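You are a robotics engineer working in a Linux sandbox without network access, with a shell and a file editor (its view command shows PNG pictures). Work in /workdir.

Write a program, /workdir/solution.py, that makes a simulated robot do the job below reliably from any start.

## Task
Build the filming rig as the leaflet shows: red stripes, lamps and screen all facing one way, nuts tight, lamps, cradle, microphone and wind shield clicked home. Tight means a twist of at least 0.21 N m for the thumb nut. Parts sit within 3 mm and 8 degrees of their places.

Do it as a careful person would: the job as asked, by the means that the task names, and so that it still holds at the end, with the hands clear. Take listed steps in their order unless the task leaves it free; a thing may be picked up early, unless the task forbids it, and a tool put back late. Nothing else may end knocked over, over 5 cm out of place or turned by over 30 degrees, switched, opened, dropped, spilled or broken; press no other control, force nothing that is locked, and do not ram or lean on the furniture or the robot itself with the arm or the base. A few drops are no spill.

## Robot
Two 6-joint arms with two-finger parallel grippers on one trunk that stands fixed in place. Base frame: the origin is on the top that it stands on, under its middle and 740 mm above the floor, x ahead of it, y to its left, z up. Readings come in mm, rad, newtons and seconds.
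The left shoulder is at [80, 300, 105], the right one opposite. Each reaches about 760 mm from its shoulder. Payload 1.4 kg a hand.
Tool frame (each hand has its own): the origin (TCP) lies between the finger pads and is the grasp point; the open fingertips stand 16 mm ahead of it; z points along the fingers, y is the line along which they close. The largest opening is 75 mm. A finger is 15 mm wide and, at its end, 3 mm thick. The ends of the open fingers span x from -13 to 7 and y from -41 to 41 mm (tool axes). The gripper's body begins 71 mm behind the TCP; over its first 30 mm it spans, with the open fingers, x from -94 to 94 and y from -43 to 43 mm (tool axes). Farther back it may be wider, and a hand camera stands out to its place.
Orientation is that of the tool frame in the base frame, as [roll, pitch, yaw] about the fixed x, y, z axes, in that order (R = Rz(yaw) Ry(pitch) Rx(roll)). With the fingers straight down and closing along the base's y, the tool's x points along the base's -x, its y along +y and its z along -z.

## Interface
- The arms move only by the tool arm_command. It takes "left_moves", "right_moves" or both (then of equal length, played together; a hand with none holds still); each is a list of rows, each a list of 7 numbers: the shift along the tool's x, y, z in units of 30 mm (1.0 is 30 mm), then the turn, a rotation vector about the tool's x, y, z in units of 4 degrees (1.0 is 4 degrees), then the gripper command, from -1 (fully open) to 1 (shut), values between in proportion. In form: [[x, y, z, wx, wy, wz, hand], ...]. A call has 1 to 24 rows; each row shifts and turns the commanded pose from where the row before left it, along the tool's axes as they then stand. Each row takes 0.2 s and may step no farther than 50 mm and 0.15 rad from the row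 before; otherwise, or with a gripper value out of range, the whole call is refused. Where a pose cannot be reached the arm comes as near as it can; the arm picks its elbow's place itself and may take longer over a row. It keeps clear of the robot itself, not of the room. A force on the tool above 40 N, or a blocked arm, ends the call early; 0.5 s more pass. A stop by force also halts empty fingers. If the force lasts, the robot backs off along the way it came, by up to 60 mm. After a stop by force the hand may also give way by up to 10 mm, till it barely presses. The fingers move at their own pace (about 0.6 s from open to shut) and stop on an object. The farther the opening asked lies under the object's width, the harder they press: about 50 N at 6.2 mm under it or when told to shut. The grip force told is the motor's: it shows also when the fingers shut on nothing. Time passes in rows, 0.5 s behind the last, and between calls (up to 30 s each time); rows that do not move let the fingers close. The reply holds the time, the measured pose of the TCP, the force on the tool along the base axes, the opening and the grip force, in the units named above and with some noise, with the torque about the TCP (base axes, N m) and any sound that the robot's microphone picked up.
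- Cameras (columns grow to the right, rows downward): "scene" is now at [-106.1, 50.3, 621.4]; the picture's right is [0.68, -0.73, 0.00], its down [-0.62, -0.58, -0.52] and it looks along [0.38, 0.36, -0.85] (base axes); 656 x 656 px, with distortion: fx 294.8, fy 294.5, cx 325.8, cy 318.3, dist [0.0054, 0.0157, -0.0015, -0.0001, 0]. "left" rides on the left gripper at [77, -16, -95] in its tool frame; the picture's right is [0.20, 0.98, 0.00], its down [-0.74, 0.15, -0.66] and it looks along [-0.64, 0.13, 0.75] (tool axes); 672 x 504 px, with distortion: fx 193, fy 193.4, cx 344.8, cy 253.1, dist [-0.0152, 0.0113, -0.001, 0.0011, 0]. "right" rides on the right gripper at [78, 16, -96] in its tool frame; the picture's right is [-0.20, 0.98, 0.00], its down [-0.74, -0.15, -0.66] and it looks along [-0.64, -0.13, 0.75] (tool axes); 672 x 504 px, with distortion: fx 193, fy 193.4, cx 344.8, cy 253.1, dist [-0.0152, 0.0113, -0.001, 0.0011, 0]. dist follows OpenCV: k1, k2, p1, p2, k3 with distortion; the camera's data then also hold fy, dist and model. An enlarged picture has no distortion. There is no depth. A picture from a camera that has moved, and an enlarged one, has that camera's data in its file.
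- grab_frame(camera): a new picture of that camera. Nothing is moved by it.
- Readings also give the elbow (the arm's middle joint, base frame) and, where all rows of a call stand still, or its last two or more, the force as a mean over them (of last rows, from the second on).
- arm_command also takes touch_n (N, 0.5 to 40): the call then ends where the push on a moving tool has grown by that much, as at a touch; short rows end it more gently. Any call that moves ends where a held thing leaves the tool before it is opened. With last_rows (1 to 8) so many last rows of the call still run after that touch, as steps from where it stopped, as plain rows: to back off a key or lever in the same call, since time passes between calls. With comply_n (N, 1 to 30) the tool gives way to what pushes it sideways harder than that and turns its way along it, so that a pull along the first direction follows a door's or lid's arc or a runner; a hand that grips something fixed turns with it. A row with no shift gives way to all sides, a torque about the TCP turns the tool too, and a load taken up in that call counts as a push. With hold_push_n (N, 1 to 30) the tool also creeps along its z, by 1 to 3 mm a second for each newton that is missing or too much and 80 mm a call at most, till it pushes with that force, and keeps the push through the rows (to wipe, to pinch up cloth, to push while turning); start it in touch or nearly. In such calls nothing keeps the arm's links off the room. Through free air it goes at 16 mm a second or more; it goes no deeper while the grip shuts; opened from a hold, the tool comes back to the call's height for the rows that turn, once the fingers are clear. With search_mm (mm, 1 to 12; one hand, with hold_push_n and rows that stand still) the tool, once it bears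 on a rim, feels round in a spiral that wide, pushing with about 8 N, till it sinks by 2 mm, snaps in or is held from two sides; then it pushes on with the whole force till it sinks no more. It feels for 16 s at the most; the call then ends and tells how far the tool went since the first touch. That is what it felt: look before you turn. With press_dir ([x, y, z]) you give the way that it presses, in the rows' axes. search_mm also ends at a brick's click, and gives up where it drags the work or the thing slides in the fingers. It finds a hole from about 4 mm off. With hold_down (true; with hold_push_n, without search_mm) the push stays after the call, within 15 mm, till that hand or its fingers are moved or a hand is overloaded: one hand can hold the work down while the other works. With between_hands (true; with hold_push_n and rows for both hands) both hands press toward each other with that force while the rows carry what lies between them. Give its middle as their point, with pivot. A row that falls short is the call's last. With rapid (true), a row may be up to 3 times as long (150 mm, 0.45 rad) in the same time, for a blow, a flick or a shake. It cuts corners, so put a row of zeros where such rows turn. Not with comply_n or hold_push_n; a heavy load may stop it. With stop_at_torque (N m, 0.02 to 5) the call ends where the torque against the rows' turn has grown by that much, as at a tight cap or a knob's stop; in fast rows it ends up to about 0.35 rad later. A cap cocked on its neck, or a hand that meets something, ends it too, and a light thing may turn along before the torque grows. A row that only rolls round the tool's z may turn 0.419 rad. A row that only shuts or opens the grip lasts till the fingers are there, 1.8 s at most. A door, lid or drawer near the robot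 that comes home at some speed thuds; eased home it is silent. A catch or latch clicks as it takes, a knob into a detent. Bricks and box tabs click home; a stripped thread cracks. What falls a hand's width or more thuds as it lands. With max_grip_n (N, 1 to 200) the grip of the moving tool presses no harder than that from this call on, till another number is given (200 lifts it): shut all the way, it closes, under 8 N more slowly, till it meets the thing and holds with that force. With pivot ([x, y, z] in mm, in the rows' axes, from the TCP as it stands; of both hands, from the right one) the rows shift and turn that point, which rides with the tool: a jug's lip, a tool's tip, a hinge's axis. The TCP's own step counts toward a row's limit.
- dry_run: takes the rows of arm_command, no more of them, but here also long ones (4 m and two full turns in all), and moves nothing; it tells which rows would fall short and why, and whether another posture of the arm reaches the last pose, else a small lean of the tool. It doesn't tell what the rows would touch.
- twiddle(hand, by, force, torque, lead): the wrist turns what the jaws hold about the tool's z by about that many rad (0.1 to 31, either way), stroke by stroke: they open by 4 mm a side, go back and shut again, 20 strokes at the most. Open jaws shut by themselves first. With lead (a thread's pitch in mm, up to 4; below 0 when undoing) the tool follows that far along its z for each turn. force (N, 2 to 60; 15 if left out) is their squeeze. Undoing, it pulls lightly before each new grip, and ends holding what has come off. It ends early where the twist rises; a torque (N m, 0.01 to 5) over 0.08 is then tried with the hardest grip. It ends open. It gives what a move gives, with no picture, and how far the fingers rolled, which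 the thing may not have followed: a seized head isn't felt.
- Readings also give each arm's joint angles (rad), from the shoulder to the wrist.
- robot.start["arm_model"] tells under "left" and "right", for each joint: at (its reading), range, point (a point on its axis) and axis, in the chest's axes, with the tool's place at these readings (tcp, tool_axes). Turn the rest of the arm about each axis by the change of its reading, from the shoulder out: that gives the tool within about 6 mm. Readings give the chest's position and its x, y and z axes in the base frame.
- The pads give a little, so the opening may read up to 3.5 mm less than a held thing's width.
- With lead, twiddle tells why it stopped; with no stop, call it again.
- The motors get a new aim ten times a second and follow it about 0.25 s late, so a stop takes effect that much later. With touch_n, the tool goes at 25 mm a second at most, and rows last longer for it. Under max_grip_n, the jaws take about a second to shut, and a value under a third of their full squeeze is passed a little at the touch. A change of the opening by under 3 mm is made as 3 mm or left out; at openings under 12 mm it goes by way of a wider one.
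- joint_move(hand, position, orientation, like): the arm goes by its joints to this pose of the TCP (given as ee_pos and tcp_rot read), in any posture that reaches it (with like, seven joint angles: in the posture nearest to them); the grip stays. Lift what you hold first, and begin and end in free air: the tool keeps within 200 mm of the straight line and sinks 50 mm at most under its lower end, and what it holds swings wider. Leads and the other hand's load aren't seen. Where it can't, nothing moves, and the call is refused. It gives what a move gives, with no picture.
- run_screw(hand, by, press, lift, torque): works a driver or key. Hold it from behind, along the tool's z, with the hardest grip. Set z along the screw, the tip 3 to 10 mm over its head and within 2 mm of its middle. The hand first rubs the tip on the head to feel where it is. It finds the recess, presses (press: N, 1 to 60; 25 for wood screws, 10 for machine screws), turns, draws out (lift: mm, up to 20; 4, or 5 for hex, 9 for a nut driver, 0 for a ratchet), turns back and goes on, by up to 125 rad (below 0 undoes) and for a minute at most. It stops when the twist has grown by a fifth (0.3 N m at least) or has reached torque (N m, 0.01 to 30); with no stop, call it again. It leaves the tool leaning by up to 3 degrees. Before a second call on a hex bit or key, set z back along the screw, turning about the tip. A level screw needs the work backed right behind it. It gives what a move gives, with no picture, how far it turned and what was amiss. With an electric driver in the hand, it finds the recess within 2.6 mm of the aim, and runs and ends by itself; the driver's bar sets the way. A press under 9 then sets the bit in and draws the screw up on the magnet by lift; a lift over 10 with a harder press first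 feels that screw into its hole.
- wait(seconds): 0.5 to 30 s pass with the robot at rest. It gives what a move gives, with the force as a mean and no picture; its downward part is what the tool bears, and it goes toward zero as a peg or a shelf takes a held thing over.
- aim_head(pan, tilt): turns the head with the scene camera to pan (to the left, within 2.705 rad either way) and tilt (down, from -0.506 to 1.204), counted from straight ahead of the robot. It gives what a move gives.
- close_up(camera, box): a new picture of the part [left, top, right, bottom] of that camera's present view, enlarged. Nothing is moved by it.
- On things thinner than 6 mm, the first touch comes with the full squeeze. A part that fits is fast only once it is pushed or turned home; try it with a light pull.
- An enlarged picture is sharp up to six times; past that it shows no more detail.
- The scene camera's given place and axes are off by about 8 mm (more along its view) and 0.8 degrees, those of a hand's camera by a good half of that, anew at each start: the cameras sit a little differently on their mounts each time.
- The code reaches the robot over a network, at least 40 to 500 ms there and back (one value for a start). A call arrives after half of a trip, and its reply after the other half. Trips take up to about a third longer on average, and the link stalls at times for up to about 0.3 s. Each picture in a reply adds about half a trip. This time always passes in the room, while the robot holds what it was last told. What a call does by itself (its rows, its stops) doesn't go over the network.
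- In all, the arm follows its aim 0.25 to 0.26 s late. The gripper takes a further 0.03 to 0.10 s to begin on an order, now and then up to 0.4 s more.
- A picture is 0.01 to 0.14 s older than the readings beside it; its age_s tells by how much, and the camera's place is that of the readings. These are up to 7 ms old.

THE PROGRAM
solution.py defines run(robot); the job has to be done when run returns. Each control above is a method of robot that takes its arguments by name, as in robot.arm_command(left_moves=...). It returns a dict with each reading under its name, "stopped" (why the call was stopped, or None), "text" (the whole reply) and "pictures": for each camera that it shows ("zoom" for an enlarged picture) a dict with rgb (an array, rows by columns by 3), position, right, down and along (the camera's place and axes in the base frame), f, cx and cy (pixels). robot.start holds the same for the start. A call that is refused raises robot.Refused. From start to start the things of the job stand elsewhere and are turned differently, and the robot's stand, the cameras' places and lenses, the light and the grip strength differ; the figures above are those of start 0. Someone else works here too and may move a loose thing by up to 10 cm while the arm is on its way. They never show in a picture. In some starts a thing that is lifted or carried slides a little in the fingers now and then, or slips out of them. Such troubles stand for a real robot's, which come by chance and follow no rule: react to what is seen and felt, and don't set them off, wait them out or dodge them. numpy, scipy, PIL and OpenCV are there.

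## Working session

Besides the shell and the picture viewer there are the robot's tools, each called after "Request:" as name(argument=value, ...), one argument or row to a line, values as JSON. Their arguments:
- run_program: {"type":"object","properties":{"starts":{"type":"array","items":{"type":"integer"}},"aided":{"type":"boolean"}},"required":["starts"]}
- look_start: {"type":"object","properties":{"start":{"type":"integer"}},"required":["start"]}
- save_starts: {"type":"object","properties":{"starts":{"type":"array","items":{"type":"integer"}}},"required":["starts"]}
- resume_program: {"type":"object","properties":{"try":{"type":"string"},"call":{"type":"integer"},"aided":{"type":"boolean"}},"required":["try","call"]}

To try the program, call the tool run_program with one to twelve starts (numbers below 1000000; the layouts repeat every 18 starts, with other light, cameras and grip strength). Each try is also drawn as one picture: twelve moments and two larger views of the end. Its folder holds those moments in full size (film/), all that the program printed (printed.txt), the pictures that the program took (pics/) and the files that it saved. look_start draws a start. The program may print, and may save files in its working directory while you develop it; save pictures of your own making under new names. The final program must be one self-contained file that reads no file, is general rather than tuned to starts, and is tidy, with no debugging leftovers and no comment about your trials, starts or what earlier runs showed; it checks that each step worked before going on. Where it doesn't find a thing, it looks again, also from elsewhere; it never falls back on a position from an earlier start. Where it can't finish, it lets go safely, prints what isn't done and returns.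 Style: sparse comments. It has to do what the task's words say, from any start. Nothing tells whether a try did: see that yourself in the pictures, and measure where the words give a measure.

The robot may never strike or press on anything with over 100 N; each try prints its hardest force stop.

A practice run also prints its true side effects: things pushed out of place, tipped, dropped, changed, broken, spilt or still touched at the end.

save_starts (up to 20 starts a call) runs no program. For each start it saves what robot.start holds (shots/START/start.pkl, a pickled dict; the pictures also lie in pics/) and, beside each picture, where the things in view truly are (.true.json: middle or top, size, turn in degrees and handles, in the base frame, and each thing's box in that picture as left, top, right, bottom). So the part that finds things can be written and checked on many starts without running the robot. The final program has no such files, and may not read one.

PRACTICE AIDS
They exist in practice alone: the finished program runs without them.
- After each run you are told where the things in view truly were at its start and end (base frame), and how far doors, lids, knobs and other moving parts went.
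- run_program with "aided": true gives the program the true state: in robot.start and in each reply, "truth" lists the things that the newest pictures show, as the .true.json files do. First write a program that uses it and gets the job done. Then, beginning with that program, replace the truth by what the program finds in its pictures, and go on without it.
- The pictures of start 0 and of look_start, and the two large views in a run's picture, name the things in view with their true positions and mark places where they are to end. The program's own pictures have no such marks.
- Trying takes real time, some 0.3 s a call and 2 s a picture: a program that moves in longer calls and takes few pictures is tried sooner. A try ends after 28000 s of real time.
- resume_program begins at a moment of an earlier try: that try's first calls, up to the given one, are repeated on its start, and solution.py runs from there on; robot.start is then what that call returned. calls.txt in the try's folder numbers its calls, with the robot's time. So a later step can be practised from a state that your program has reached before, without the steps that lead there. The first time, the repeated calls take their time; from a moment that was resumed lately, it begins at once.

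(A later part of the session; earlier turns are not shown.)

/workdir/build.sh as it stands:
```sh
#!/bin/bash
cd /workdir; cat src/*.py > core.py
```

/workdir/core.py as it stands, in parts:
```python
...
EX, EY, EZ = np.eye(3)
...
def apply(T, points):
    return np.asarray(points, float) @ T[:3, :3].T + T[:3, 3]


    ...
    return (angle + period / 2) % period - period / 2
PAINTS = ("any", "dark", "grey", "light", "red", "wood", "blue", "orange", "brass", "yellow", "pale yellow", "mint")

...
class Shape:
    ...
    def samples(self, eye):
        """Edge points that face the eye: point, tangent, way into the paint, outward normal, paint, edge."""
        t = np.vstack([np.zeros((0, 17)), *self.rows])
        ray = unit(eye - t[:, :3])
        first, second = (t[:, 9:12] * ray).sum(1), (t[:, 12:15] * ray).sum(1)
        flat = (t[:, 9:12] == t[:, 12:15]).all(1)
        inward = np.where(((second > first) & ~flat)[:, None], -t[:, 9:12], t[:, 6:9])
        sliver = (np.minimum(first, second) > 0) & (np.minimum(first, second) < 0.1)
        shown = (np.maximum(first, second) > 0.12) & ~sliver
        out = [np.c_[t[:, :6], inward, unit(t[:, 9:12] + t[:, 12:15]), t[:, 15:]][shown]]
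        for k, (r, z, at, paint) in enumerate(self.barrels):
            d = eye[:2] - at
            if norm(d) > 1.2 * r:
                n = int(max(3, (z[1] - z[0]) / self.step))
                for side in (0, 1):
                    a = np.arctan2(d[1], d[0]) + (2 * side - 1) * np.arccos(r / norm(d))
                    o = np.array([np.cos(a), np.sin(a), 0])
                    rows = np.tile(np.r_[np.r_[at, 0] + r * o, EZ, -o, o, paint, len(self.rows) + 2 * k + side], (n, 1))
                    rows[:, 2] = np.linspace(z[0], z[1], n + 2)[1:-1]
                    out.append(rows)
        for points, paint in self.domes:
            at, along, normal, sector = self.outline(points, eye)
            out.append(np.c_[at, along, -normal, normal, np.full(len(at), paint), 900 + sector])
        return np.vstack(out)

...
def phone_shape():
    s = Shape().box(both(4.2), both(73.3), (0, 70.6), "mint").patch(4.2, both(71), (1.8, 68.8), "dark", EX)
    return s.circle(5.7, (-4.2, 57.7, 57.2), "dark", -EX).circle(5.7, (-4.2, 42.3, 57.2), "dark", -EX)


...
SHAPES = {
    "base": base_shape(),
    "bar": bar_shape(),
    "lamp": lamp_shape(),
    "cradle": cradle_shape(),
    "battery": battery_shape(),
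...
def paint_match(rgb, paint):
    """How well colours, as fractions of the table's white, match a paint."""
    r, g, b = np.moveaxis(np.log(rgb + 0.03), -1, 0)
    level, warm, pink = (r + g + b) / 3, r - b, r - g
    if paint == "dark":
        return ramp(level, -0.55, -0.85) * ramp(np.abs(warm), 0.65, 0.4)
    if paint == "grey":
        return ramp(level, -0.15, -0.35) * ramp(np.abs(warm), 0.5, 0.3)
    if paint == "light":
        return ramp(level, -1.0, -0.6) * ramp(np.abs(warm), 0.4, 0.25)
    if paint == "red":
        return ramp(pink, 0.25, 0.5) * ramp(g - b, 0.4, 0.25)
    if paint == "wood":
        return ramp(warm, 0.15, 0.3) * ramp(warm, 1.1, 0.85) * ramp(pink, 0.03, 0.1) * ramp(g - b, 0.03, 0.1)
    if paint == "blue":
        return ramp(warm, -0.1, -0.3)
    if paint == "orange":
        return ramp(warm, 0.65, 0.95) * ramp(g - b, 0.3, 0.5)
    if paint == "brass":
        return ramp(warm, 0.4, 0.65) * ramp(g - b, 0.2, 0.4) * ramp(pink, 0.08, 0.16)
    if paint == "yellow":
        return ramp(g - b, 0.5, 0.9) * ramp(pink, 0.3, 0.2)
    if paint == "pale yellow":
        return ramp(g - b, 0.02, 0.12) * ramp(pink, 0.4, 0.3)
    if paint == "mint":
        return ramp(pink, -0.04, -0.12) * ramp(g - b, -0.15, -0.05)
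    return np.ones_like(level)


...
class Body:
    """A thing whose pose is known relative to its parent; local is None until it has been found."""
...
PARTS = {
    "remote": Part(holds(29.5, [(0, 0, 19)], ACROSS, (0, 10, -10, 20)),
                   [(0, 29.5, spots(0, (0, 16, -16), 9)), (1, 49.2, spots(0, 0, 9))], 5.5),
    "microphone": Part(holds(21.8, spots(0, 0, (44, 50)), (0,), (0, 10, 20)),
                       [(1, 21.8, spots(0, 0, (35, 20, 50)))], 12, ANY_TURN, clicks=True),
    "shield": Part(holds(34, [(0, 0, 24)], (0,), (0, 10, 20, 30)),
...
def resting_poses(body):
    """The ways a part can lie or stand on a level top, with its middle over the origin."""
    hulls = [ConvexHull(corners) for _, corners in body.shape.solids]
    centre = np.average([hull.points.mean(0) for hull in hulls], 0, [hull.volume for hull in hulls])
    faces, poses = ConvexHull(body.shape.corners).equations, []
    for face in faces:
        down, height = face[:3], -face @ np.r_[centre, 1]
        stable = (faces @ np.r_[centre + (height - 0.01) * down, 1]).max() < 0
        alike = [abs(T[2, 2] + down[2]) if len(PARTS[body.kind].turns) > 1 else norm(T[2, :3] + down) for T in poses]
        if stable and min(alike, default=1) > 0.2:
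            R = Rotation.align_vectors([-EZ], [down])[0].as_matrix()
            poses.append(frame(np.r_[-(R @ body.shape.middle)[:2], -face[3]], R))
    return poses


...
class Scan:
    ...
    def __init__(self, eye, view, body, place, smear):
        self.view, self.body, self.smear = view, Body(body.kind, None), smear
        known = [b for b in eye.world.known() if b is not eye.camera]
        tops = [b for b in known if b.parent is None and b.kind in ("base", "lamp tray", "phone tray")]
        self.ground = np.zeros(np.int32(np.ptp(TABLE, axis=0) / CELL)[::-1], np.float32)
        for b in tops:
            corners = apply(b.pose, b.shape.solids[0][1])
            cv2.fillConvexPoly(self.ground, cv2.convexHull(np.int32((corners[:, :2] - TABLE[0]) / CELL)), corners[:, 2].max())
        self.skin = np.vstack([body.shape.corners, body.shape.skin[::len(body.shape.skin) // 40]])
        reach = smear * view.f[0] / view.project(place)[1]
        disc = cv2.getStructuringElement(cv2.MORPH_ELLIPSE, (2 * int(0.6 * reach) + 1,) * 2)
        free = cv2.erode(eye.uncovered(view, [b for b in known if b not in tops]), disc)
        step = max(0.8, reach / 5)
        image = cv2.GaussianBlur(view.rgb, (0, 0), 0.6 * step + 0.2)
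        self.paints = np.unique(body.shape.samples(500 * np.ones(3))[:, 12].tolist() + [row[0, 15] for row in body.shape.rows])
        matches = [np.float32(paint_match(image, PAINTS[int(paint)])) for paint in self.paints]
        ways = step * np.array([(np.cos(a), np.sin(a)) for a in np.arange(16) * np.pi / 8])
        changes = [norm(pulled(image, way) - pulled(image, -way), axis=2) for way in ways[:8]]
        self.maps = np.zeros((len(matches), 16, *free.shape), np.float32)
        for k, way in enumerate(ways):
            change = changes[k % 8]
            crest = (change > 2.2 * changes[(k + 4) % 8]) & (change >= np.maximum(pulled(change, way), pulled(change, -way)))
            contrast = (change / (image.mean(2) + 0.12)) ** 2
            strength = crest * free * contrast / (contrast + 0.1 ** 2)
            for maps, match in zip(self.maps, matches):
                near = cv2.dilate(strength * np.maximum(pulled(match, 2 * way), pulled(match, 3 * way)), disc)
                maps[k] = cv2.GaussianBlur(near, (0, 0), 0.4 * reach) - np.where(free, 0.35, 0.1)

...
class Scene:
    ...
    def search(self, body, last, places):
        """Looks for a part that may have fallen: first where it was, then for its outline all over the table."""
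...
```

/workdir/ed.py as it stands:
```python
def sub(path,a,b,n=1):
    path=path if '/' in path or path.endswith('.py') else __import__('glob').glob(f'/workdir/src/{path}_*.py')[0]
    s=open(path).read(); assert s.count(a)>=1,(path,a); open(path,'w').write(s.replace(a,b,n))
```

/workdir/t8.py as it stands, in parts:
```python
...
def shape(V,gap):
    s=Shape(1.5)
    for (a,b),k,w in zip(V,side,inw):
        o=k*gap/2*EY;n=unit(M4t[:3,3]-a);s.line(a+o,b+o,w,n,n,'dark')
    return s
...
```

View /workdir/pics/sheet.png

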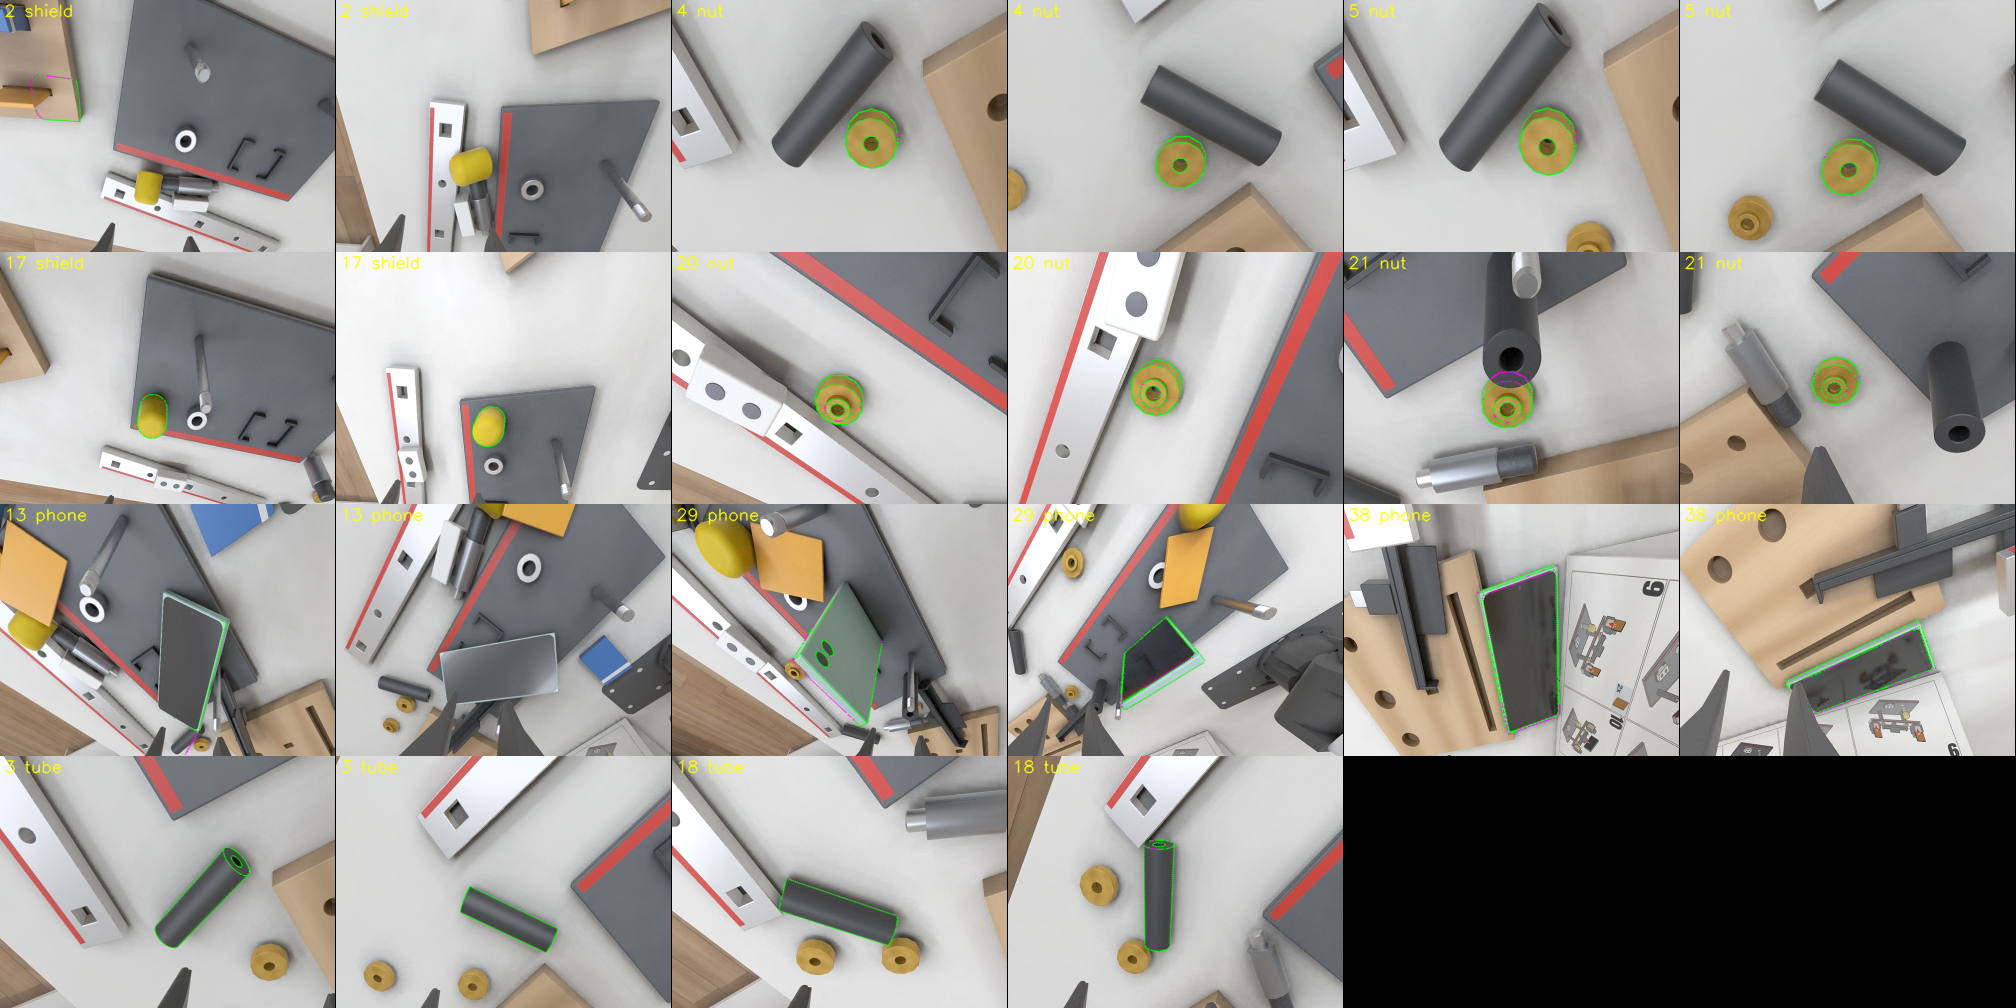

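```bash
cd /workdir && export OMP_NUM_THREADS=1 OPENBLAS_NUM_THREADS=1; python3 - <<'E'
from ed import sub
sub('20','''"pale yellow", "mint")''','''"pale yellow", "mint", "glass")''')
sub('20','''(np.maximum(first, second) > 0.12) & ~sliver''','''(np.maximum(first, second) > np.where(t[:, 15] == PAINTS.index("glass"), 0.4, 0.12)) & ~sliver''')
sub('30','''    if paint == "dark":''','''    if paint in ("dark", "glass"):''')
sub('25','''(1.8, 68.8), "dark", EX)''','''(1.8, 68.8), "glass", EX)''')
sub('66','''        self.paints = np.unique(body.shape.samples(500 * np.ones(3))[:, 12].tolist() + [row[0, 15] for row in body.shape.rows])
''','''        self.paints = np.unique([body.shape.samples(way * np.full(3, 500))[:, 12] for way in (1, -1)][0].tolist() + [row[0, 15] for row in body.shape.rows])
''')
s=open('src/66_scan.py').read()
import re
s=re.sub(r"        self.paints = .*\n","        self.paints = np.unique(np.vstack([body.shape.samples(np.full(3, far)) for far in (500, -500)])[:, 12])\n",s)
open('src/66_scan.py','w').write(s)
E
./build.sh; python3 - <<'E'
from core import *
for k in PARTS:
    s=SHAPES[k]; b=Body(k,None); print(k,np.unique(np.vstack([s.samples(np.full(3,f)) for f in (500,-500)])[:,12]),np.unique([r[0,15] for r in s.rows]),[(np.round(T[2,:3],2).tolist(),round(apply(T,s.middle)[2])) for T in resting_poses(b)])
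E
(python3 ph.py 15 025_start{9,13,16} > /tmp/a.txt 2>&1 & timeout 560 python3 find_t.py 13,29,38 pics/sheet.png > /tmp/f0.txt 2>&1; wait); cat /tmp/a.txt /tmp/f0.txt
```

```text
remote [2. 3.] [2. 3.] [([0.0, 0.0, 1.0], 9), ([0.0, 1.0, 0.0], 25), ([-1.0, 0.0, 0.0], 15), ([1.0, 0.0, 0.0], 15), ([-0.0, -1.0, 0.0], 25), ([-0.0, 0.0, -1.0], 9)]
microphone [0. 2.] [0. 2.] [([-0.97, 0.26, 0.0], 10), ([-0.0, 0.0, -1.0], 40), ([0.0, 0.0, 1.0], 40)]
shield [ 0. 10.] [0.] [([0.0, 0.0, 1.0], 20), ([-0.0, 0.0, -1.0], 20)]
tube [1.] [1.] [([-0.26, 0.97, 0.0], 10), ([0.0, 0.0, 1.0], 40), ([-0.0, 0.0, -1.0], 40)]
bar [0. 4.] [0. 4.] [([0.0, 0.0, 1.0], 7), ([0.0, 1.0, 0.0], 160), ([-1.0, 0.0, 0.0], 18), ([1.0, 0.0, 0.0], 18), ([-0.0, -1.0, 0.0], 160), ([-0.0, 0.0, -1.0], 7)]
nut [0. 8.] [0. 8.] [([-0.87, -0.5, 0.0], 14), ([-0.0, 0.0, -1.0], 8), ([0.0, 0.0, 1.0], 8)]
cradle [0. 1.] [0. 1.] [([-0.0, -1.0, 0.0], 78), ([0.0, 1.0, 0.0], 78), ([1.0, 0.0, -0.03], 10), ([-0.0, -0.45, 0.89], 36), ([-1.0, 0.0, -0.05], 10), ([0.0, 0.45, 0.89], 36), ([0.0, 0.0, 1.0], 37)]
lamp [0. 1.] [0. 1.] [([0.23, 0.69, 0.69], 29), ([0.23, -0.69, 0.69], 29), ([0.0, 1.0, 0.0], 27), ([-1.0, 0.0, 0.0], 22), ([0.32, 0.95, 0.0], 27), ([1.0, 0.0, 0.0], 22), ([-0.0, 0.0, -1.0], 36), ([0.52, 0.0, -0.85], 34), ([-0.0, -1.0, 0.0], 27), ([0.32, -0.95, 0.0], 27), ([0.0, 0.73, 0.69], 29), ([-0.0, -0.73, 0.69], 29), ([0.0, 0.0, 1.0], 36)]
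battery [0. 6.] [0. 6.] [([0.0, 0.0, 1.0], 27), ([0.0, 1.0, 0.0], 18), ([-1.0, 0.0, 0.0], 6), ([1.0, 0.0, 0.0], 6), ([-0.0, -1.0, 0.0], 18), ([-0.0, 0.0, -1.0], 27)]
filter [7.] [7.] [([0.0, 0.0, 1.0], 31), ([0.0, 1.0, 0.0], 23), ([-1.0, 0.0, 0.0], 2), ([1.0, 0.0, 0.0], 2), ([-0.0, -1.0, 0.0], 23), ([-0.0, 0.0, -1.0], 31)]
phone [ 1. 11. 12.] [ 1. 11. 12.] [([0.0, 0.0, 1.0], 35), ([0.0, 1.0, 0.0], 73), ([-1.0, 0.0, 0.0], 4), ([1.0, 0.0, 0.0], 4), ([-0.0, -1.0, 0.0], 73), ([-0.0, 0.0, -1.0], 35)]
025_start9 GRIP 735:0.91[0 1 -1] 739:0.95[1 1 0] 742:0.85[0 0 -1] 744:0.94[0 -1 0] 746:0.94[1 0 0] 748:0.93[2 -1 0] GRIP 756:0.72[-3 -6 0] 759:0.74[0 0 5] 762:0.85[0 -1 5] 764:0.90[1 2 8] 766:0.85[0 3 8] 776:0.87[0 3 7] 778:0.92[0 2 8] 787:0.89[0 2 9] 789:0.89[0 3 9] 798:0.93[0 0 7] 800:0.91[0 1 6] 811:0.81[0 0 7] 813:0.92[0 0 7] 815:0.88[1 1 7] 824:0.93[0 1 6] 826:0.90[0 1 6] 835:0.91[0 1 6] 837:0.90[1 1 6]
025_start13 GRIP 847:0.75[2 1 0] 851:0.76[0 0 1] 853:0.77[0 0 1] 855:0.78[0 0 2]
025_start16 GRIP 775:0.94[-1 1 0] 778:0.95[0 1 0] 780:0.97[0 1 0] 782:0.97[0 1 0]
13 phone coarse 10s 5.2[182 365] 4.9[234 509] 4.9[278 449] 4.7[238 459] rank MISS none
29 phone coarse 10s 9.7[225 407] 2.8[220 442] 2.6[150 407] 2.2[295 502] rank 0 fine 5s ['21.2', '21.1', '21.1', '7.1'] -> [36.6, 36.5, 36.5] agree 0.79 err [-1  0 -1] lean 90/90
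38 phone coarse 10s 1.5[107 480] 0.5[118 525] 0.5[217 443] 0.3[232 473] rank 1 fine 7s ['25.6', '24.9', '23.7', '23.7'] -> [42.3, 41.0, 40.4] agree 0.73 err [ 0 -3  0] lean 72/107
```

```bash
cd /workdir && python3 - <<'E'
from ed import sub
sub('66','''    hulls = [ConvexHull(corners) for _, corners in body.shape.solids]
    centre = np.average([hull.points.mean(0) for hull in hulls], 0, [hull.volume for hull in hulls])
''','''    hulls = [ConvexHull(corners) for _, corners in body.shape.solids]
    centre = np.average([(hull.min_bound + hull.max_bound) / 2 for hull in hulls], 0, [hull.volume for hull in hulls])
''')
E
./build.sh; cat tr.py; for r in runs/025_start* runs/024_start{2,8,9}; do echo $r $(grep -c "set_in/lower/follow" $r/dev.txt) $(awk '/^== /{s=$5} /set_in\/lower\/follow/{printf "%s ", s}' $r/dev.txt); done
```

```text
import sys,glob,re
for d in sorted(glob.glob(f'runs/{sys.argv[1]}*')):
    print(d[5:]); last=''; n=0; out=[]
    for l in open(d+'/dev.txt'):
        if m:=re.match(r'\s*\[(\d+)\]',l): n=m.group(1)
        if l.startswith('Trouble with') or 'FALLEN' in l or 'no click' in l or 'SLIP' in l or l.startswith('Stopped'):
            t=re.sub(r'stopped in row \d+ |; the commanded.*|Trouble with the ','',l.strip())[:90]
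            if t!=last: out.append(f'{n}:{t}')
            else: out[-1]+='+'
            last=t
    for o in out: print('   ',o)
runs/025_start10 6 tube battery battery battery battery filter
runs/025_start13 17 shield tube tube tube nut nut nut nut nut nut nut nut nut nut nut
runs/025_start14 3 nut nut nut
runs/025_start16 4 shield tube tube tube
runs/025_start3 3 tube nut lamp
runs/025_start7 7 tube tube nut nut battery battery filter
runs/025_start8 0
runs/025_start9 8 shield tube filter filter filter filter filter filter
runs/024_start2 3 microphone tube tube
runs/024_start8 32
runs/024_start9 7 microphone microphone microphone microphone microphone tube tube
```

```bash
cd /workdir && cat > sp.py <<'E'
import sys,glob,re
ORDER='remote mic shield tube tube bar nut nut cradle lamp lamp battery battery filter filter phone'.split()
for d in sorted(glob.glob(f'runs/{sys.argv[1]}*')):
    k=-1; L=[l for l in open(d+'/dev.txt') if l.startswith('==') or 'OFF' in l]; out=[]
    off=lambda l:[float(v) for v in re.search(r'OFF \[(.*?)\]',l).group(1).split()]
    for i,l in enumerate(L):
        if l.startswith('=='): k=int(m.group(1))+1 if (m:=re.search(r't=\d+ (\d+) ',l)) else 0
        elif '/follow at' in l and 'lower' in l:
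            nxt=L[i+2] if i+2<len(L) else ''
            out.append(f"{ORDER[k]}:{off(L[i-1])[2]:.0f}>{off(l)[2]:.0f}>{off(L[i+1])[2]:.0f}"+('X' if 'line_up' in nxt else ''))
    print(d[5:],' '.join(out))
E
python3 sp.py 025; python3 sp.py 024_start[29]; python3 sp.py 023
```

```text
025_start10 remote:7>1>1 mic:14>4>1 shield:24>14>4 shield:14>4>2 tube:112>102>91 tube:102>91>80 tube:91>80>71 tube:80>71>60 tube:71>60>50 tube:60>50>40 tube:50>40>30 tube:40>30>20 tube:30>20>10 tube:20>10>0 tube:10>0>0 tube:113>101>95 tube:101>95>90 tube:95>90>88 tube:90>88>76 tube:88>76>64 tube:76>64>53 tube:64>53>42 tube:53>42>30 tube:42>30>20 tube:30>20>9 tube:20>9>1 tube:9>1>0 bar:31>21>13 bar:21>13>6 bar:13>6>2 bar:6>2>1 nut:18>8>8 nut:17>8>8 cradle:14>2>-0 lamp:14>4>1 lamp:14>4>1 battery:40>31>22 battery:31>22>13 battery:22>13>13 battery:39>28>29 battery:28>29>29 battery:29>29>29X battery:29>29>43X battery:39>30>28 battery:30>28>28 battery:28>28>28X battery:28>28>43X battery:40>29>28 battery:29>28>29 battery:28>29>28X battery:29>28>43X battery:40>31>28 battery:31>28>25 battery:28>25>22 battery:25>22>13 battery:22>13>13 filter:48>37>27 filter:37>27>17 filter:27>17>17 filter:47>36>26 filter:36>26>15 filter:26>15>15 phone:38>24>10 phone:24>10>10 phone:10>10>10 phone:10>10>10X phone:10>10>42X phone:35>18>3 phone:18>3>0
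025_start13 remote:7>6>6 remote:6>6>6X remote:6>6>11X remote:8>6>6 remote:6>6>6X remote:6>6>11X remote:6>0>-1 mic:14>2>1 shield:24>14>4 shield:14>4>3 tube:112>101>94 tube:101>94>90 tube:94>90>87 tube:90>87>76 tube:87>76>64 tube:76>64>54 tube:64>54>44 tube:54>44>33 tube:44>33>23 tube:33>23>11 tube:23>11>1 tube:11>1>0 tube:111>100>94 tube:100>94>94 tube:94>94>94X tube:94>94>116X tube:112>110>106 tube:110>106>103 tube:106>103>94 tube:103>94>85 tube:94>85>75 tube:85>75>65 tube:75>65>55 tube:65>55>45 tube:55>45>35 tube:45>35>26 tube:35>26>17 tube:26>17>8 tube:17>8>0 tube:8>0>0 bar:32>20>14 bar:20>14>10 bar:14>10>7 bar:10>7>-1 bar:7>-1>-1 nut:19>8>8 nut:18>8>8 cradle:14>12>12 cradle:12>12>12X cradle:12>12>18X cradle:15>12>13 cradle:12>13>12X cradle:13>12>18X cradle:14>12>12 cradle:12>12>12X cradle:12>12>18X cradle:14>12>13 cradle:12>13>12 cradle:13>12>25 cradle:15>12>12 cradle:12>12>12X cradle:12>12>18X cradle:13>12>12 cradle:12>12>12X cradle:12>12>19X cradle:15>12>12 cradle:12>12>12X cradle:12>12>16X cradle:15>12>12 cradle:12>12>12 cradle:12>12>25 cradle:14>11>12 cradle:11>12>12X cradle:12>12>17X cradle:16>11>12 cradle:11>12>11X cradle:12>11>17X cradle:14>11>7 cradle:11>7>5 cradle:7>5>1 lamp:13>3>0 lamp:15>4>1 battery:40>30>20 battery:30>20>9 battery:20>9>9 battery:39>29>18 battery:29>18>9 battery:18>9>9 filter:48>36>24 filter:36>24>12 filter:24>12>11 filter:48>37>26 filter:37>26>15 filter:26>15>15 phone:36>26>15 phone:26>15>4 phone:15>4>1 phone:4>1>1
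025_start14 remote:7>1>-0 mic:14>4>1 shield:25>14>6 shield:14>6>4 shield:6>4>3 tube:112>101>94 tube:101>94>84 tube:94>84>73 tube:84>73>63 tube:73>63>53 tube:63>53>43 tube:53>43>33 tube:43>33>23 tube:33>23>13 tube:23>13>3 tube:13>3>0 tube:3>0>0 tube:112>99>89 tube:99>89>78 tube:89>78>67 tube:78>67>56 tube:67>56>45 tube:56>45>35 tube:45>35>24 tube:35>24>13 tube:24>13>3 tube:13>3>0 tube:3>0>0 bar:33>21>13 bar:21>13>3 bar:13>3>2 nut:18>8>8 nut:19>8>8 cradle:13>12>12 cradle:12>12>12X cradle:12>12>17X cradle:15>12>12 cradle:12>12>12X cradle:12>12>17X cradle:15>12>7 cradle:12>7>5 cradle:7>5>1 lamp:13>3>0 lamp:14>4>1 battery:40>28>17 battery:28>17>8 battery:17>8>7 battery:40>29>17 battery:29>17>7 battery:17>7>5 filter:47>36>25 filter:36>25>14 filter:25>14>14 filter:47>37>26 filter:37>26>15 filter:26>15>15 phone:35>25>13 phone:25>13>5 phone:13>5>1 phone:5>1>-1
025_start16 remote:8>-0>-1 mic:12>4>1 shield:25>16>7 shield:16>7>4 shield:7>4>4 tube:112>101>95 tube:101>95>95 tube:95>95>89 tube:95>89>77 tube:89>77>65 tube:77>65>54 tube:65>54>42 tube:54>42>31 tube:42>31>21 tube:31>21>8 tube:21>8>1 tube:8>1>0 tube:112>102>95 tube:102>95>94 tube:95>94>94 tube:94>94>94X tube:94>94>116X tube:113>101>95 tube:101>95>95 tube:95>95>94X tube:95>94>114X tube:112>102>95 tube:102>95>94 tube:95>94>90 tube:94>90>89 tube:90>89>79 tube:89>79>69 tube:79>69>57 tube:69>57>47 tube:57>47>36 tube:47>36>25 tube:36>25>15 tube:25>15>5 tube:15>5>1 tube:5>1>1 bar:32>22>10 bar:22>10>0 bar:10>0>-0 nut:18>8>8 nut:18>8>8 cradle:14>4>0 lamp:16>4>0 lamp:14>4>1 battery:40>31>19 battery:31>19>8 battery:19>8>7 battery:39>29>18 battery:29>18>10 battery:18>10>10 filter:48>38>27 filter:38>27>16 filter:27>16>16 filter:47>39>29 filter:39>29>21 filter:29>21>16 filter:21>16>16 phone:35>25>14 phone:25>14>4 phone:14>4>2 phone:4>2>1
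025_start3 remote:8>1>1 mic:14>4>0 shield:24>13>5 shield:13>5>3 tube:113>102>91 tube:102>91>79 tube:91>79>68 tube:79>68>56 tube:68>56>45 tube:56>45>34 tube:45>34>23 tube:34>23>12 tube:23>12>2 tube:12>2>-0 tube:112>101>90 tube:101>90>79 tube:90>79>68 tube:79>68>57 tube:68>57>47 tube:57>47>36 tube:47>36>26 tube:36>26>18 tube:26>18>9 tube:18>9>0 tube:9>0>-0 bar:32>21>14 bar:21>14>13 bar:14>13>13X bar:13>13>37X bar:31>20>9 bar:20>9>0 bar:9>0>-0 nut:18>8>8 nut:19>10>10 cradle:13>12>12 cradle:12>12>12X cradle:12>12>18X cradle:16>4>-0 lamp:13>3>0 lamp:14>4>1 battery:40>29>27 battery:29>27>27 battery:27>27>27X battery:27>27>43X battery:39>29>18 battery:29>18>9 battery:18>9>9 battery:40>30>20 battery:30>20>11 battery:20>11>10 filter:49>36>23 filter:36>23>12 filter:23>12>11 filter:47>36>24 filter:36>24>15 filter:24>15>15 phone:36>23>16 phone:23>16>4 phone:16>4>0 phone:4>0>0
025_start7 remote:7>1>1 mic:14>5>3 mic:5>3>1 shield:26>18>7 shield:18>7>3 shield:7>3>3 tube:112>101>90 tube:101>90>79 tube:90>79>69 tube:79>69>58 tube:69>58>48 tube:58>48>38 tube:48>38>27 tube:38>27>17 tube:27>17>7 tube:17>7>1 tube:7>1>1 tube:112>102>95 tube:102>95>94 tube:95>94>95 tube:94>95>94X tube:95>94>116X tube:112>100>89 tube:100>89>78 tube:89>78>67 tube:78>67>56 tube:67>56>47 tube:56>47>36 tube:47>36>26 tube:36>26>14 tube:26>14>4 tube:14>4>1 tube:4>1>1 bar:32>21>14 bar:21>14>9 bar:14>9>6 bar:9>6>0 bar:6>0>0 nut:18>8>8 nut:18>16>16 nut:16>16>16X nut:16>16>21X nut:19>16>14 nut:16>14>12 nut:14>12>12 cradle:14>2>-1 lamp:13>2>1 lamp:15>3>0 battery:39>29>19 battery:29>19>10 battery:19>10>9 battery:40>28>28 battery:28>28>28 battery:28>28>28X battery:28>28>43X battery:38>30>28 battery:30>28>24 battery:28>24>22 battery:24>22>13 battery:22>13>13 filter:48>37>26 filter:37>26>14 filter:26>14>14 filter:48>38>27 filter:38>27>16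 filter:27>16>15 phone:35>24>14 phone:24>14>7 phone:14>7>7 phone:7>7>4 phone:7>4>1
025_start8 remote:8>2>2 mic:14>4>1 shield:25>17>8 shield:17>8>3 shield:8>3>2 tube:112>101>90 tube:101>90>78 tube:90>78>66 tube:78>66>55 tube:66>55>44 tube:55>44>33 tube:44>33>23 tube:33>23>12 tube:23>12>2 tube:12>2>0 tube:112>101>89 tube:101>89>78 tube:89>78>68 tube:78>68>57 tube:68>57>46 tube:57>46>35 tube:46>35>25 tube:35>25>15 tube:25>15>5 tube:15>5>0 tube:5>0>0 bar:32>22>11 bar:22>11>0 bar:11>0>-1 nut:18>8>8
025_start9 remote:7>1>1 mic:14>4>1 shield:24>14>5 shield:14>5>2 tube:111>100>94 tube:100>94>91 tube:94>91>88 tube:91>88>78 tube:88>78>68 tube:78>68>58 tube:68>58>47 tube:58>47>37 tube:47>37>28 tube:37>28>19 tube:28>19>10 tube:19>10>1 tube:10>1>1 tube:112>100>94 tube:100>94>90 tube:94>90>88 tube:90>88>78 tube:88>78>68 tube:78>68>56 tube:68>56>45 tube:56>45>34 tube:45>34>24 tube:34>24>13 tube:24>13>4 tube:13>4>0 tube:4>0>0 bar:33>21>9 bar:21>9>-0 bar:9>-0>-1 nut:19>9>9 nut:18>8>8 cradle:15>4>1 lamp:14>3>0 lamp:15>4>1 battery:40>28>19 battery:28>19>10 battery:19>10>10 battery:40>29>17 battery:29>17>9 battery:17>9>9 filter:47>37>26 filter:37>26>15 filter:26>15>15 filter:47>36>25 filter:36>25>15 filter:25>15>15 phone:37>24>16 phone:24>16>15 phone:16>15>16 phone:15>16>16X phone:16>16>41X phone:34>24>17 phone:24>17>18 phone:17>18>18X phone:18>18>49X phone:34>32>34 phone:32>34>30X phone:34>30>45X phone:38>32>34 phone:32>34>31 phone:34>31>54 phone:46>45>46 phone:45>46>45X phone:46>45>45X phone:46>45>45 phone:45>45>45X phone:45>45>45X phone:36>-4>-7
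024_start2 remote:8>3>3 mic:14>4>1 shield:25>18>17 shield:18>17>17 shield:17>17>17X shield:17>17>28X shield:24>14>4 shield:14>4>2 tube:112>102>92 tube:102>92>81 tube:92>81>71 tube:81>71>60 tube:71>60>50 tube:60>50>40 tube:50>40>30 tube:40>30>19 tube:30>19>9 tube:19>9>1 tube:9>1>1 tube:112>102>95 tube:102>95>84 tube:95>84>72 tube:84>72>60 tube:72>60>50 tube:60>50>38 tube:50>38>27 tube:38>27>16 tube:27>16>6 tube:16>6>1 tube:6>1>1 bar:32>20>14 bar:20>14>14 bar:14>14>14X bar:14>14>34X bar:31>30>26 bar:30>26>24 bar:26>24>14 bar:24>14>4 bar:14>4>1 bar:4>1>0 nut:18>8>8 nut:18>8>8 cradle:15>3>-1 lamp:13>2>0 lamp:14>3>1 battery:40>29>18 battery:29>18>9 battery:18>9>9 battery:40>29>20 battery:29>20>10 battery:20>10>10 filter:48>37>27 filter:37>27>17 filter:27>17>17 filter:48>37>26 filter:37>26>15 filter:26>15>15 phone:34>18>5 phone:18>5>2 phone:5>2>-0
024_start9 remote:6>0>0 mic:14>4>1 shield:26>19>18 shield:19>18>17X shield:18>17>29X shield:26>19>19 shield:19>19>19X shield:19>19>28X shield:25>19>19 shield:19>19>19X shield:19>19>29X shield:24>19>20 shield:19>20>19 shield:20>19>38 shield:26>16>12 shield:16>12>12 shield:12>12>12X shield:12>12>28X shield:25>16>7 shield:16>7>3 shield:7>3>2 tube:111>102>94 tube:102>94>86 tube:94>86>75 tube:86>75>64 tube:75>64>54 tube:64>54>44 tube:54>44>34 tube:44>34>25 tube:34>25>16 tube:25>16>6 tube:16>6>1 tube:6>1>0 tube:112>101>94 tube:101>94>90 tube:94>90>87 tube:90>87>76 tube:87>76>65 tube:76>65>54 tube:65>54>43 tube:54>43>32 tube:43>32>22 tube:32>22>12 tube:22>12>2 tube:12>2>0 bar:31>20>14 bar:20>14>9 bar:14>9>7 bar:9>7>-0 bar:7>-0>-1 nut:18>8>8 nut:19>8>8 cradle:14>3>1 lamp:13>2>1 lamp:13>3>1 battery:41>31>21 battery:31>21>12 battery:21>12>12 battery:40>29>17 battery:29>17>8 battery:17>8>9 filter:48>38>28 filter:38>28>19 filter:28>19>14 filter:19>14>14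 filter:48>37>26 filter:37>26>15 filter:26>15>15
023_start0 remote:8>1>1 mic:14>13>13 mic:13>13>13X mic:13>13>17X mic:14>3>2 shield:25>15>6 shield:15>6>2 shield:6>2>2 tube:111>100>95 tube:100>95>90 tube:95>90>88 tube:90>88>77 tube:88>77>66 tube:77>66>54 tube:66>54>42 tube:54>42>32 tube:42>32>20 tube:32>20>9 tube:20>9>1 tube:9>1>0 tube:112>111>111 tube:111>111>111X tube:111>111>116X tube:113>102>95 tube:102>95>89 tube:95>89>84 tube:89>84>83 tube:84>83>73 tube:83>73>62 tube:73>62>52 tube:62>52>41 tube:52>41>30 tube:41>30>21 tube:30>21>11 tube:21>11>2 tube:11>2>0 bar:31>31>31 bar:31>31>31X bar:31>31>34X bar:33>24>15 bar:24>15>6 bar:15>6>1 bar:6>1>1 nut:18>9>8 nut:20>17>17 nut:17>17>17X nut:17>17>22X nut:19>8>8 cradle:14>3>2 lamp:14>3>1 lamp:14>3>1 battery:40>29>28 battery:29>28>23 battery:28>23>21 battery:23>21>11 battery:21>11>11 battery:39>28>17 battery:28>17>6 battery:17>6>6 filter:49>40>32 filter:40>32>24 filter:32>24>18 filter:24>18>18 filter:48>38>27 filter:38>27>16 filter:27>16>16 phone:20>10>2 phone:10>2>1
023_start1 remote:8>1>0 mic:14>3>1 shield:25>14>5 shield:14>5>2 tube:112>101>90 tube:101>90>80 tube:90>80>70 tube:80>70>59 tube:70>59>49 tube:59>49>38 tube:49>38>27 tube:38>27>16 tube:27>16>6 tube:16>6>1 tube:6>1>0 tube:112>102>94 tube:102>94>84 tube:94>84>72 tube:84>72>62 tube:72>62>51 tube:62>51>41 tube:51>41>32 tube:41>32>24 tube:32>24>16 tube:24>16>7 tube:16>7>0 tube:7>0>0 bar:32>22>14 bar:22>14>13 bar:14>13>14 bar:13>14>14X bar:14>14>36X bar:33>29>29 bar:29>29>29X bar:29>29>36X bar:33>29>30 bar:29>30>29X bar:30>29>35X bar:32>30>24 bar:30>24>20 bar:24>20>13 bar:20>13>7 bar:13>7>4 bar:7>4>0 bar:4>0>-0 nut:20>8>8 nut:19>8>8 cradle:13>3>1 lamp:13>4>-0 lamp:14>3>1 battery:40>29>27 battery:29>27>27 battery:27>27>27X battery:27>27>43X battery:40>31>20 battery:31>20>10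 battery:20>10>11 battery:40>30>20 battery:30>20>11 battery:20>11>11 filter:48>38>26 filter:38>26>15 filter:26>15>14 filter:47>38>28 filter:38>28>19 filter:28>19>15 filter:19>15>15 phone:20>9>0 phone:9>0>-0
023_start11 remote:7>0>-0 mic:14>4>1 shield:25>16>8 shield:16>8>3 shield:8>3>2 tube:112>102>94 tube:102>94>84 tube:94>84>74 tube:84>74>63 tube:74>63>53 tube:63>53>42 tube:53>42>31 tube:42>31>21 tube:31>21>12 tube:21>12>3 tube:12>3>0 tube:112>101>90 tube:101>90>80 tube:90>80>69 tube:80>69>59 tube:69>59>50 tube:59>50>41 tube:50>41>32 tube:41>32>24 tube:32>24>16 tube:24>16>7 tube:16>7>0 tube:7>0>-0 bar:32>22>14 bar:22>14>14 bar:14>14>10 bar:14>10>8 bar:10>8>0 bar:8>0>-0 nut:19>8>8 nut:19>9>8 cradle:14>3>0 lamp:13>4>0 lamp:14>11>11 lamp:11>11>11X lamp:11>11>17X lamp:15>5>1 lamp:5>1>-1 battery:40>32>21 battery:32>21>10 battery:21>10>10 battery:39>28>16 battery:28>16>5 battery:16>5>5 filter:48>38>28 filter:38>28>17 filter:28>17>17 filter:48>38>26 filter:38>26>17 filter:26>17>17 phone:20>10>-0 phone:10>-0>-1
023_start2 remote:7>3>3 remote:3>3>3X remote:3>3>10X remote:8>3>3 mic:14>4>1 shield:25>15>5 shield:15>5>1 tube:112>101>90 tube:101>90>79 tube:90>79>67 tube:79>67>55 tube:67>55>44 tube:55>44>33 tube:44>33>22 tube:33>22>12 tube:22>12>4 tube:12>4>1 tube:4>1>1 tube:113>101>95 tube:101>95>95 tube:95>95>95X tube:95>95>115X tube:113>102>95 tube:102>95>95 tube:95>95>95X tube:95>95>116X tube:112>101>96 tube:101>96>91 tube:96>91>90 tube:91>90>80 tube:90>80>70 tube:80>70>59 tube:70>59>49 tube:59>49>38 tube:49>38>29 tube:38>29>20 tube:29>20>10 tube:20>10>1 tube:10>1>1 bar:33>21>10 bar:21>10>2 bar:10>2>1 nut:18>9>9 nut:18>16>15 nut:16>15>12 nut:15>12>8 nut:12>8>9 cradle:14>4>-0 lamp:13>4>0 lamp:14>3>1 battery:39>28>19 battery:28>19>10 battery:19>10>10 battery:40>38>38 battery:38>38>38X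 battery:38>38>44X battery:39>29>28 battery:29>28>28 battery:28>28>28X battery:28>28>44X battery:39>31>26 battery:31>26>24 battery:26>24>22 battery:24>22>15 battery:22>15>14 battery:15>14>13 battery:14>13>16 filter:47>44>44 filter:44>44>44X filter:44>44>53X filter:49>40>29 filter:40>29>18 filter:29>18>13 filter:18>13>13 filter:48>37>26 filter:37>26>15 filter:26>15>15
023_start3 remote:7>3>2 mic:14>4>2 shield:25>15>6 shield:15>6>3 shield:6>3>2 tube:112>101>94 tube:101>94>82 tube:94>82>70 tube:82>70>59 tube:70>59>47 tube:59>47>36 tube:47>36>24 tube:36>24>13 tube:24>13>1 tube:13>1>-0 tube:111>101>94 tube:101>94>94 tube:94>94>94X tube:94>94>115X tube:113>101>94 tube:101>94>89 tube:94>89>87 tube:89>87>75 tube:87>75>64 tube:75>64>53 tube:64>53>42 tube:53>42>32 tube:42>32>22 tube:32>22>12 tube:22>12>2 tube:12>2>-0 bar:32>21>10 bar:21>10>0 bar:10>0>0 nut:19>8>8 nut:18>7>7 cradle:14>12>12 cradle:12>12>12X cradle:12>12>18X cradle:15>12>12 cradle:12>12>12X cradle:12>12>17X cradle:14>12>12 cradle:12>12>8 cradle:12>8>2 cradle:8>2>1 lamp:14>3>0 lamp:14>2>-1 battery:38>27>16 battery:27>16>9 battery:16>9>8 battery:42>32>33 battery:32>33>32 battery:33>32>33X battery:32>33>43X battery:34>31>37 battery:31>37>32X battery:37>32>47X battery:40>32>32 battery:32>32>32 battery:32>32>31X battery:32>31>35
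023_start4 remote:8>0>0 mic:14>3>2 shield:26>15>4 shield:15>4>2 tube:112>100>88 tube:100>88>77 tube:88>77>65 tube:77>65>53 tube:65>53>41 tube:53>41>29 tube:41>29>19 tube:29>19>7 tube:19>7>2 tube:7>2>2 tube:112>101>90 tube:101>90>79 tube:90>79>68 tube:79>68>56 tube:68>56>45 tube:56>45>34 tube:45>34>23 tube:34>23>12 tube:23>12>2 tube:12>2>1 bar:31>20>16 bar:20>16>12 bar:16>12>10 bar:12>10>2 bar:10>2>2 nut:18>18>14 nut:18>14>12 nut:14>12>9 nut:12>9>9 nut:19>8>8 cradle:14>12>12 cradle:12>12>12X cradle:12>12>18X cradle:15>12>12 cradle:12>12>12X cradle:12>12>16X cradle:15>12>12 cradle:12>12>12X cradle:12>12>18X cradle:14>11>5 cradle:11>5>4 cradle:5>4>1 lamp:14>4>2 battery:40>29>19 battery:29>19>9 battery:19>9>9 filter:48>36>26 filter:36>26>16 filter:26>16>16 phone:21>11>2 phone:11>2>1
023_start7 remote:8>3>2 mic:14>2>1
023_start8 remote:7>0>-0 mic:14>3>1 shield:25>16>6 shield:16>6>1 shield:6>1>1 tube:112>101>94 tube:101>94>93 tube:94>93>89 tube:93>89>86 tube:89>86>75 tube:86>75>64 tube:75>64>52 tube:64>52>42 tube:52>42>30 tube:42>30>19 tube:30>19>8 tube:19>8>0 tube:8>0>-0 tube:112>101>90 tube:101>90>79 tube:90>79>67 tube:79>67>55 tube:67>55>43 tube:55>43>33 tube:43>33>24 tube:33>24>16 tube:24>16>6 tube:16>6>-0 tube:6>-0>-0 bar:31>21>10 bar:21>10>0 bar:10>0>-0 nut:18>7>8 nut:18>8>8 cradle:14>3>0 lamp:14>3>-0
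```

```bash
cd /workdir; ls; wc -l src/*.py; cat build.sh; cat old/sol_plain.py
```

```text
__pycache__
build.sh
bundle.pkl
bundle.py
cams.pkl
core.py
dev.py
devlib.py
ed.py
fallen.py
find_t.py
fing.pkl
geo.py
kin.py
knock.py
lay.py
old
ov.py
ph.py
pics
plan_t.py
pv.py
rep.py
runs
sheet.py
shots
solution.py
sp.py
src
st.py
start0
stiff.py
t1.py
t10.py
t11.py
t12.py
t13.py
t14.py
t15.py
t16.py
t17.py
t18.py
t19.py
t2.py
t20.py
t21.py
t3.py
t4.py
t5.py
t6.py
t7.py
t8.py
t9.py
tr.py
viz.py
    81 src/10_math.py
   159 src/20_shape.py
   133 src/25_models.py
   155 src/30_vision.py
    84 src/40_arm.py
   220 src/50_world.py
   264 src/55_motion.py
   161 src/60_eye.py
   256 src/65_grasp.py
    97 src/66_scan.py
   251 src/68_scene.py
   447 src/70_task.py
  2308 total
#!/bin/bash
cd /workdir; cat src/*.py > core.py
import sys; sys.path.insert(0,'/workdir')
from dev import *
def run(robot):
    quiet(); R=Proxy(robot); hook(R); t0=time.time()
    try:
        B=Builder(R); B.survey(); report(B); checkpoint(B,'survey')
        for k,seat in enumerate(B.steps()):
            STATE['seat']=seat
            B.install(seat); checkpoint(B,f'{k} {seat.body.kind} done')
        B.park(); report(B); loud('finished')
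    except Exception:
        print(traceback.format_exc()); loud(traceback.format_exc()[-200:])
    loud('calls',R.n,'pics',R.npic,'real',round(time.time()-t0))
    save(R)
```

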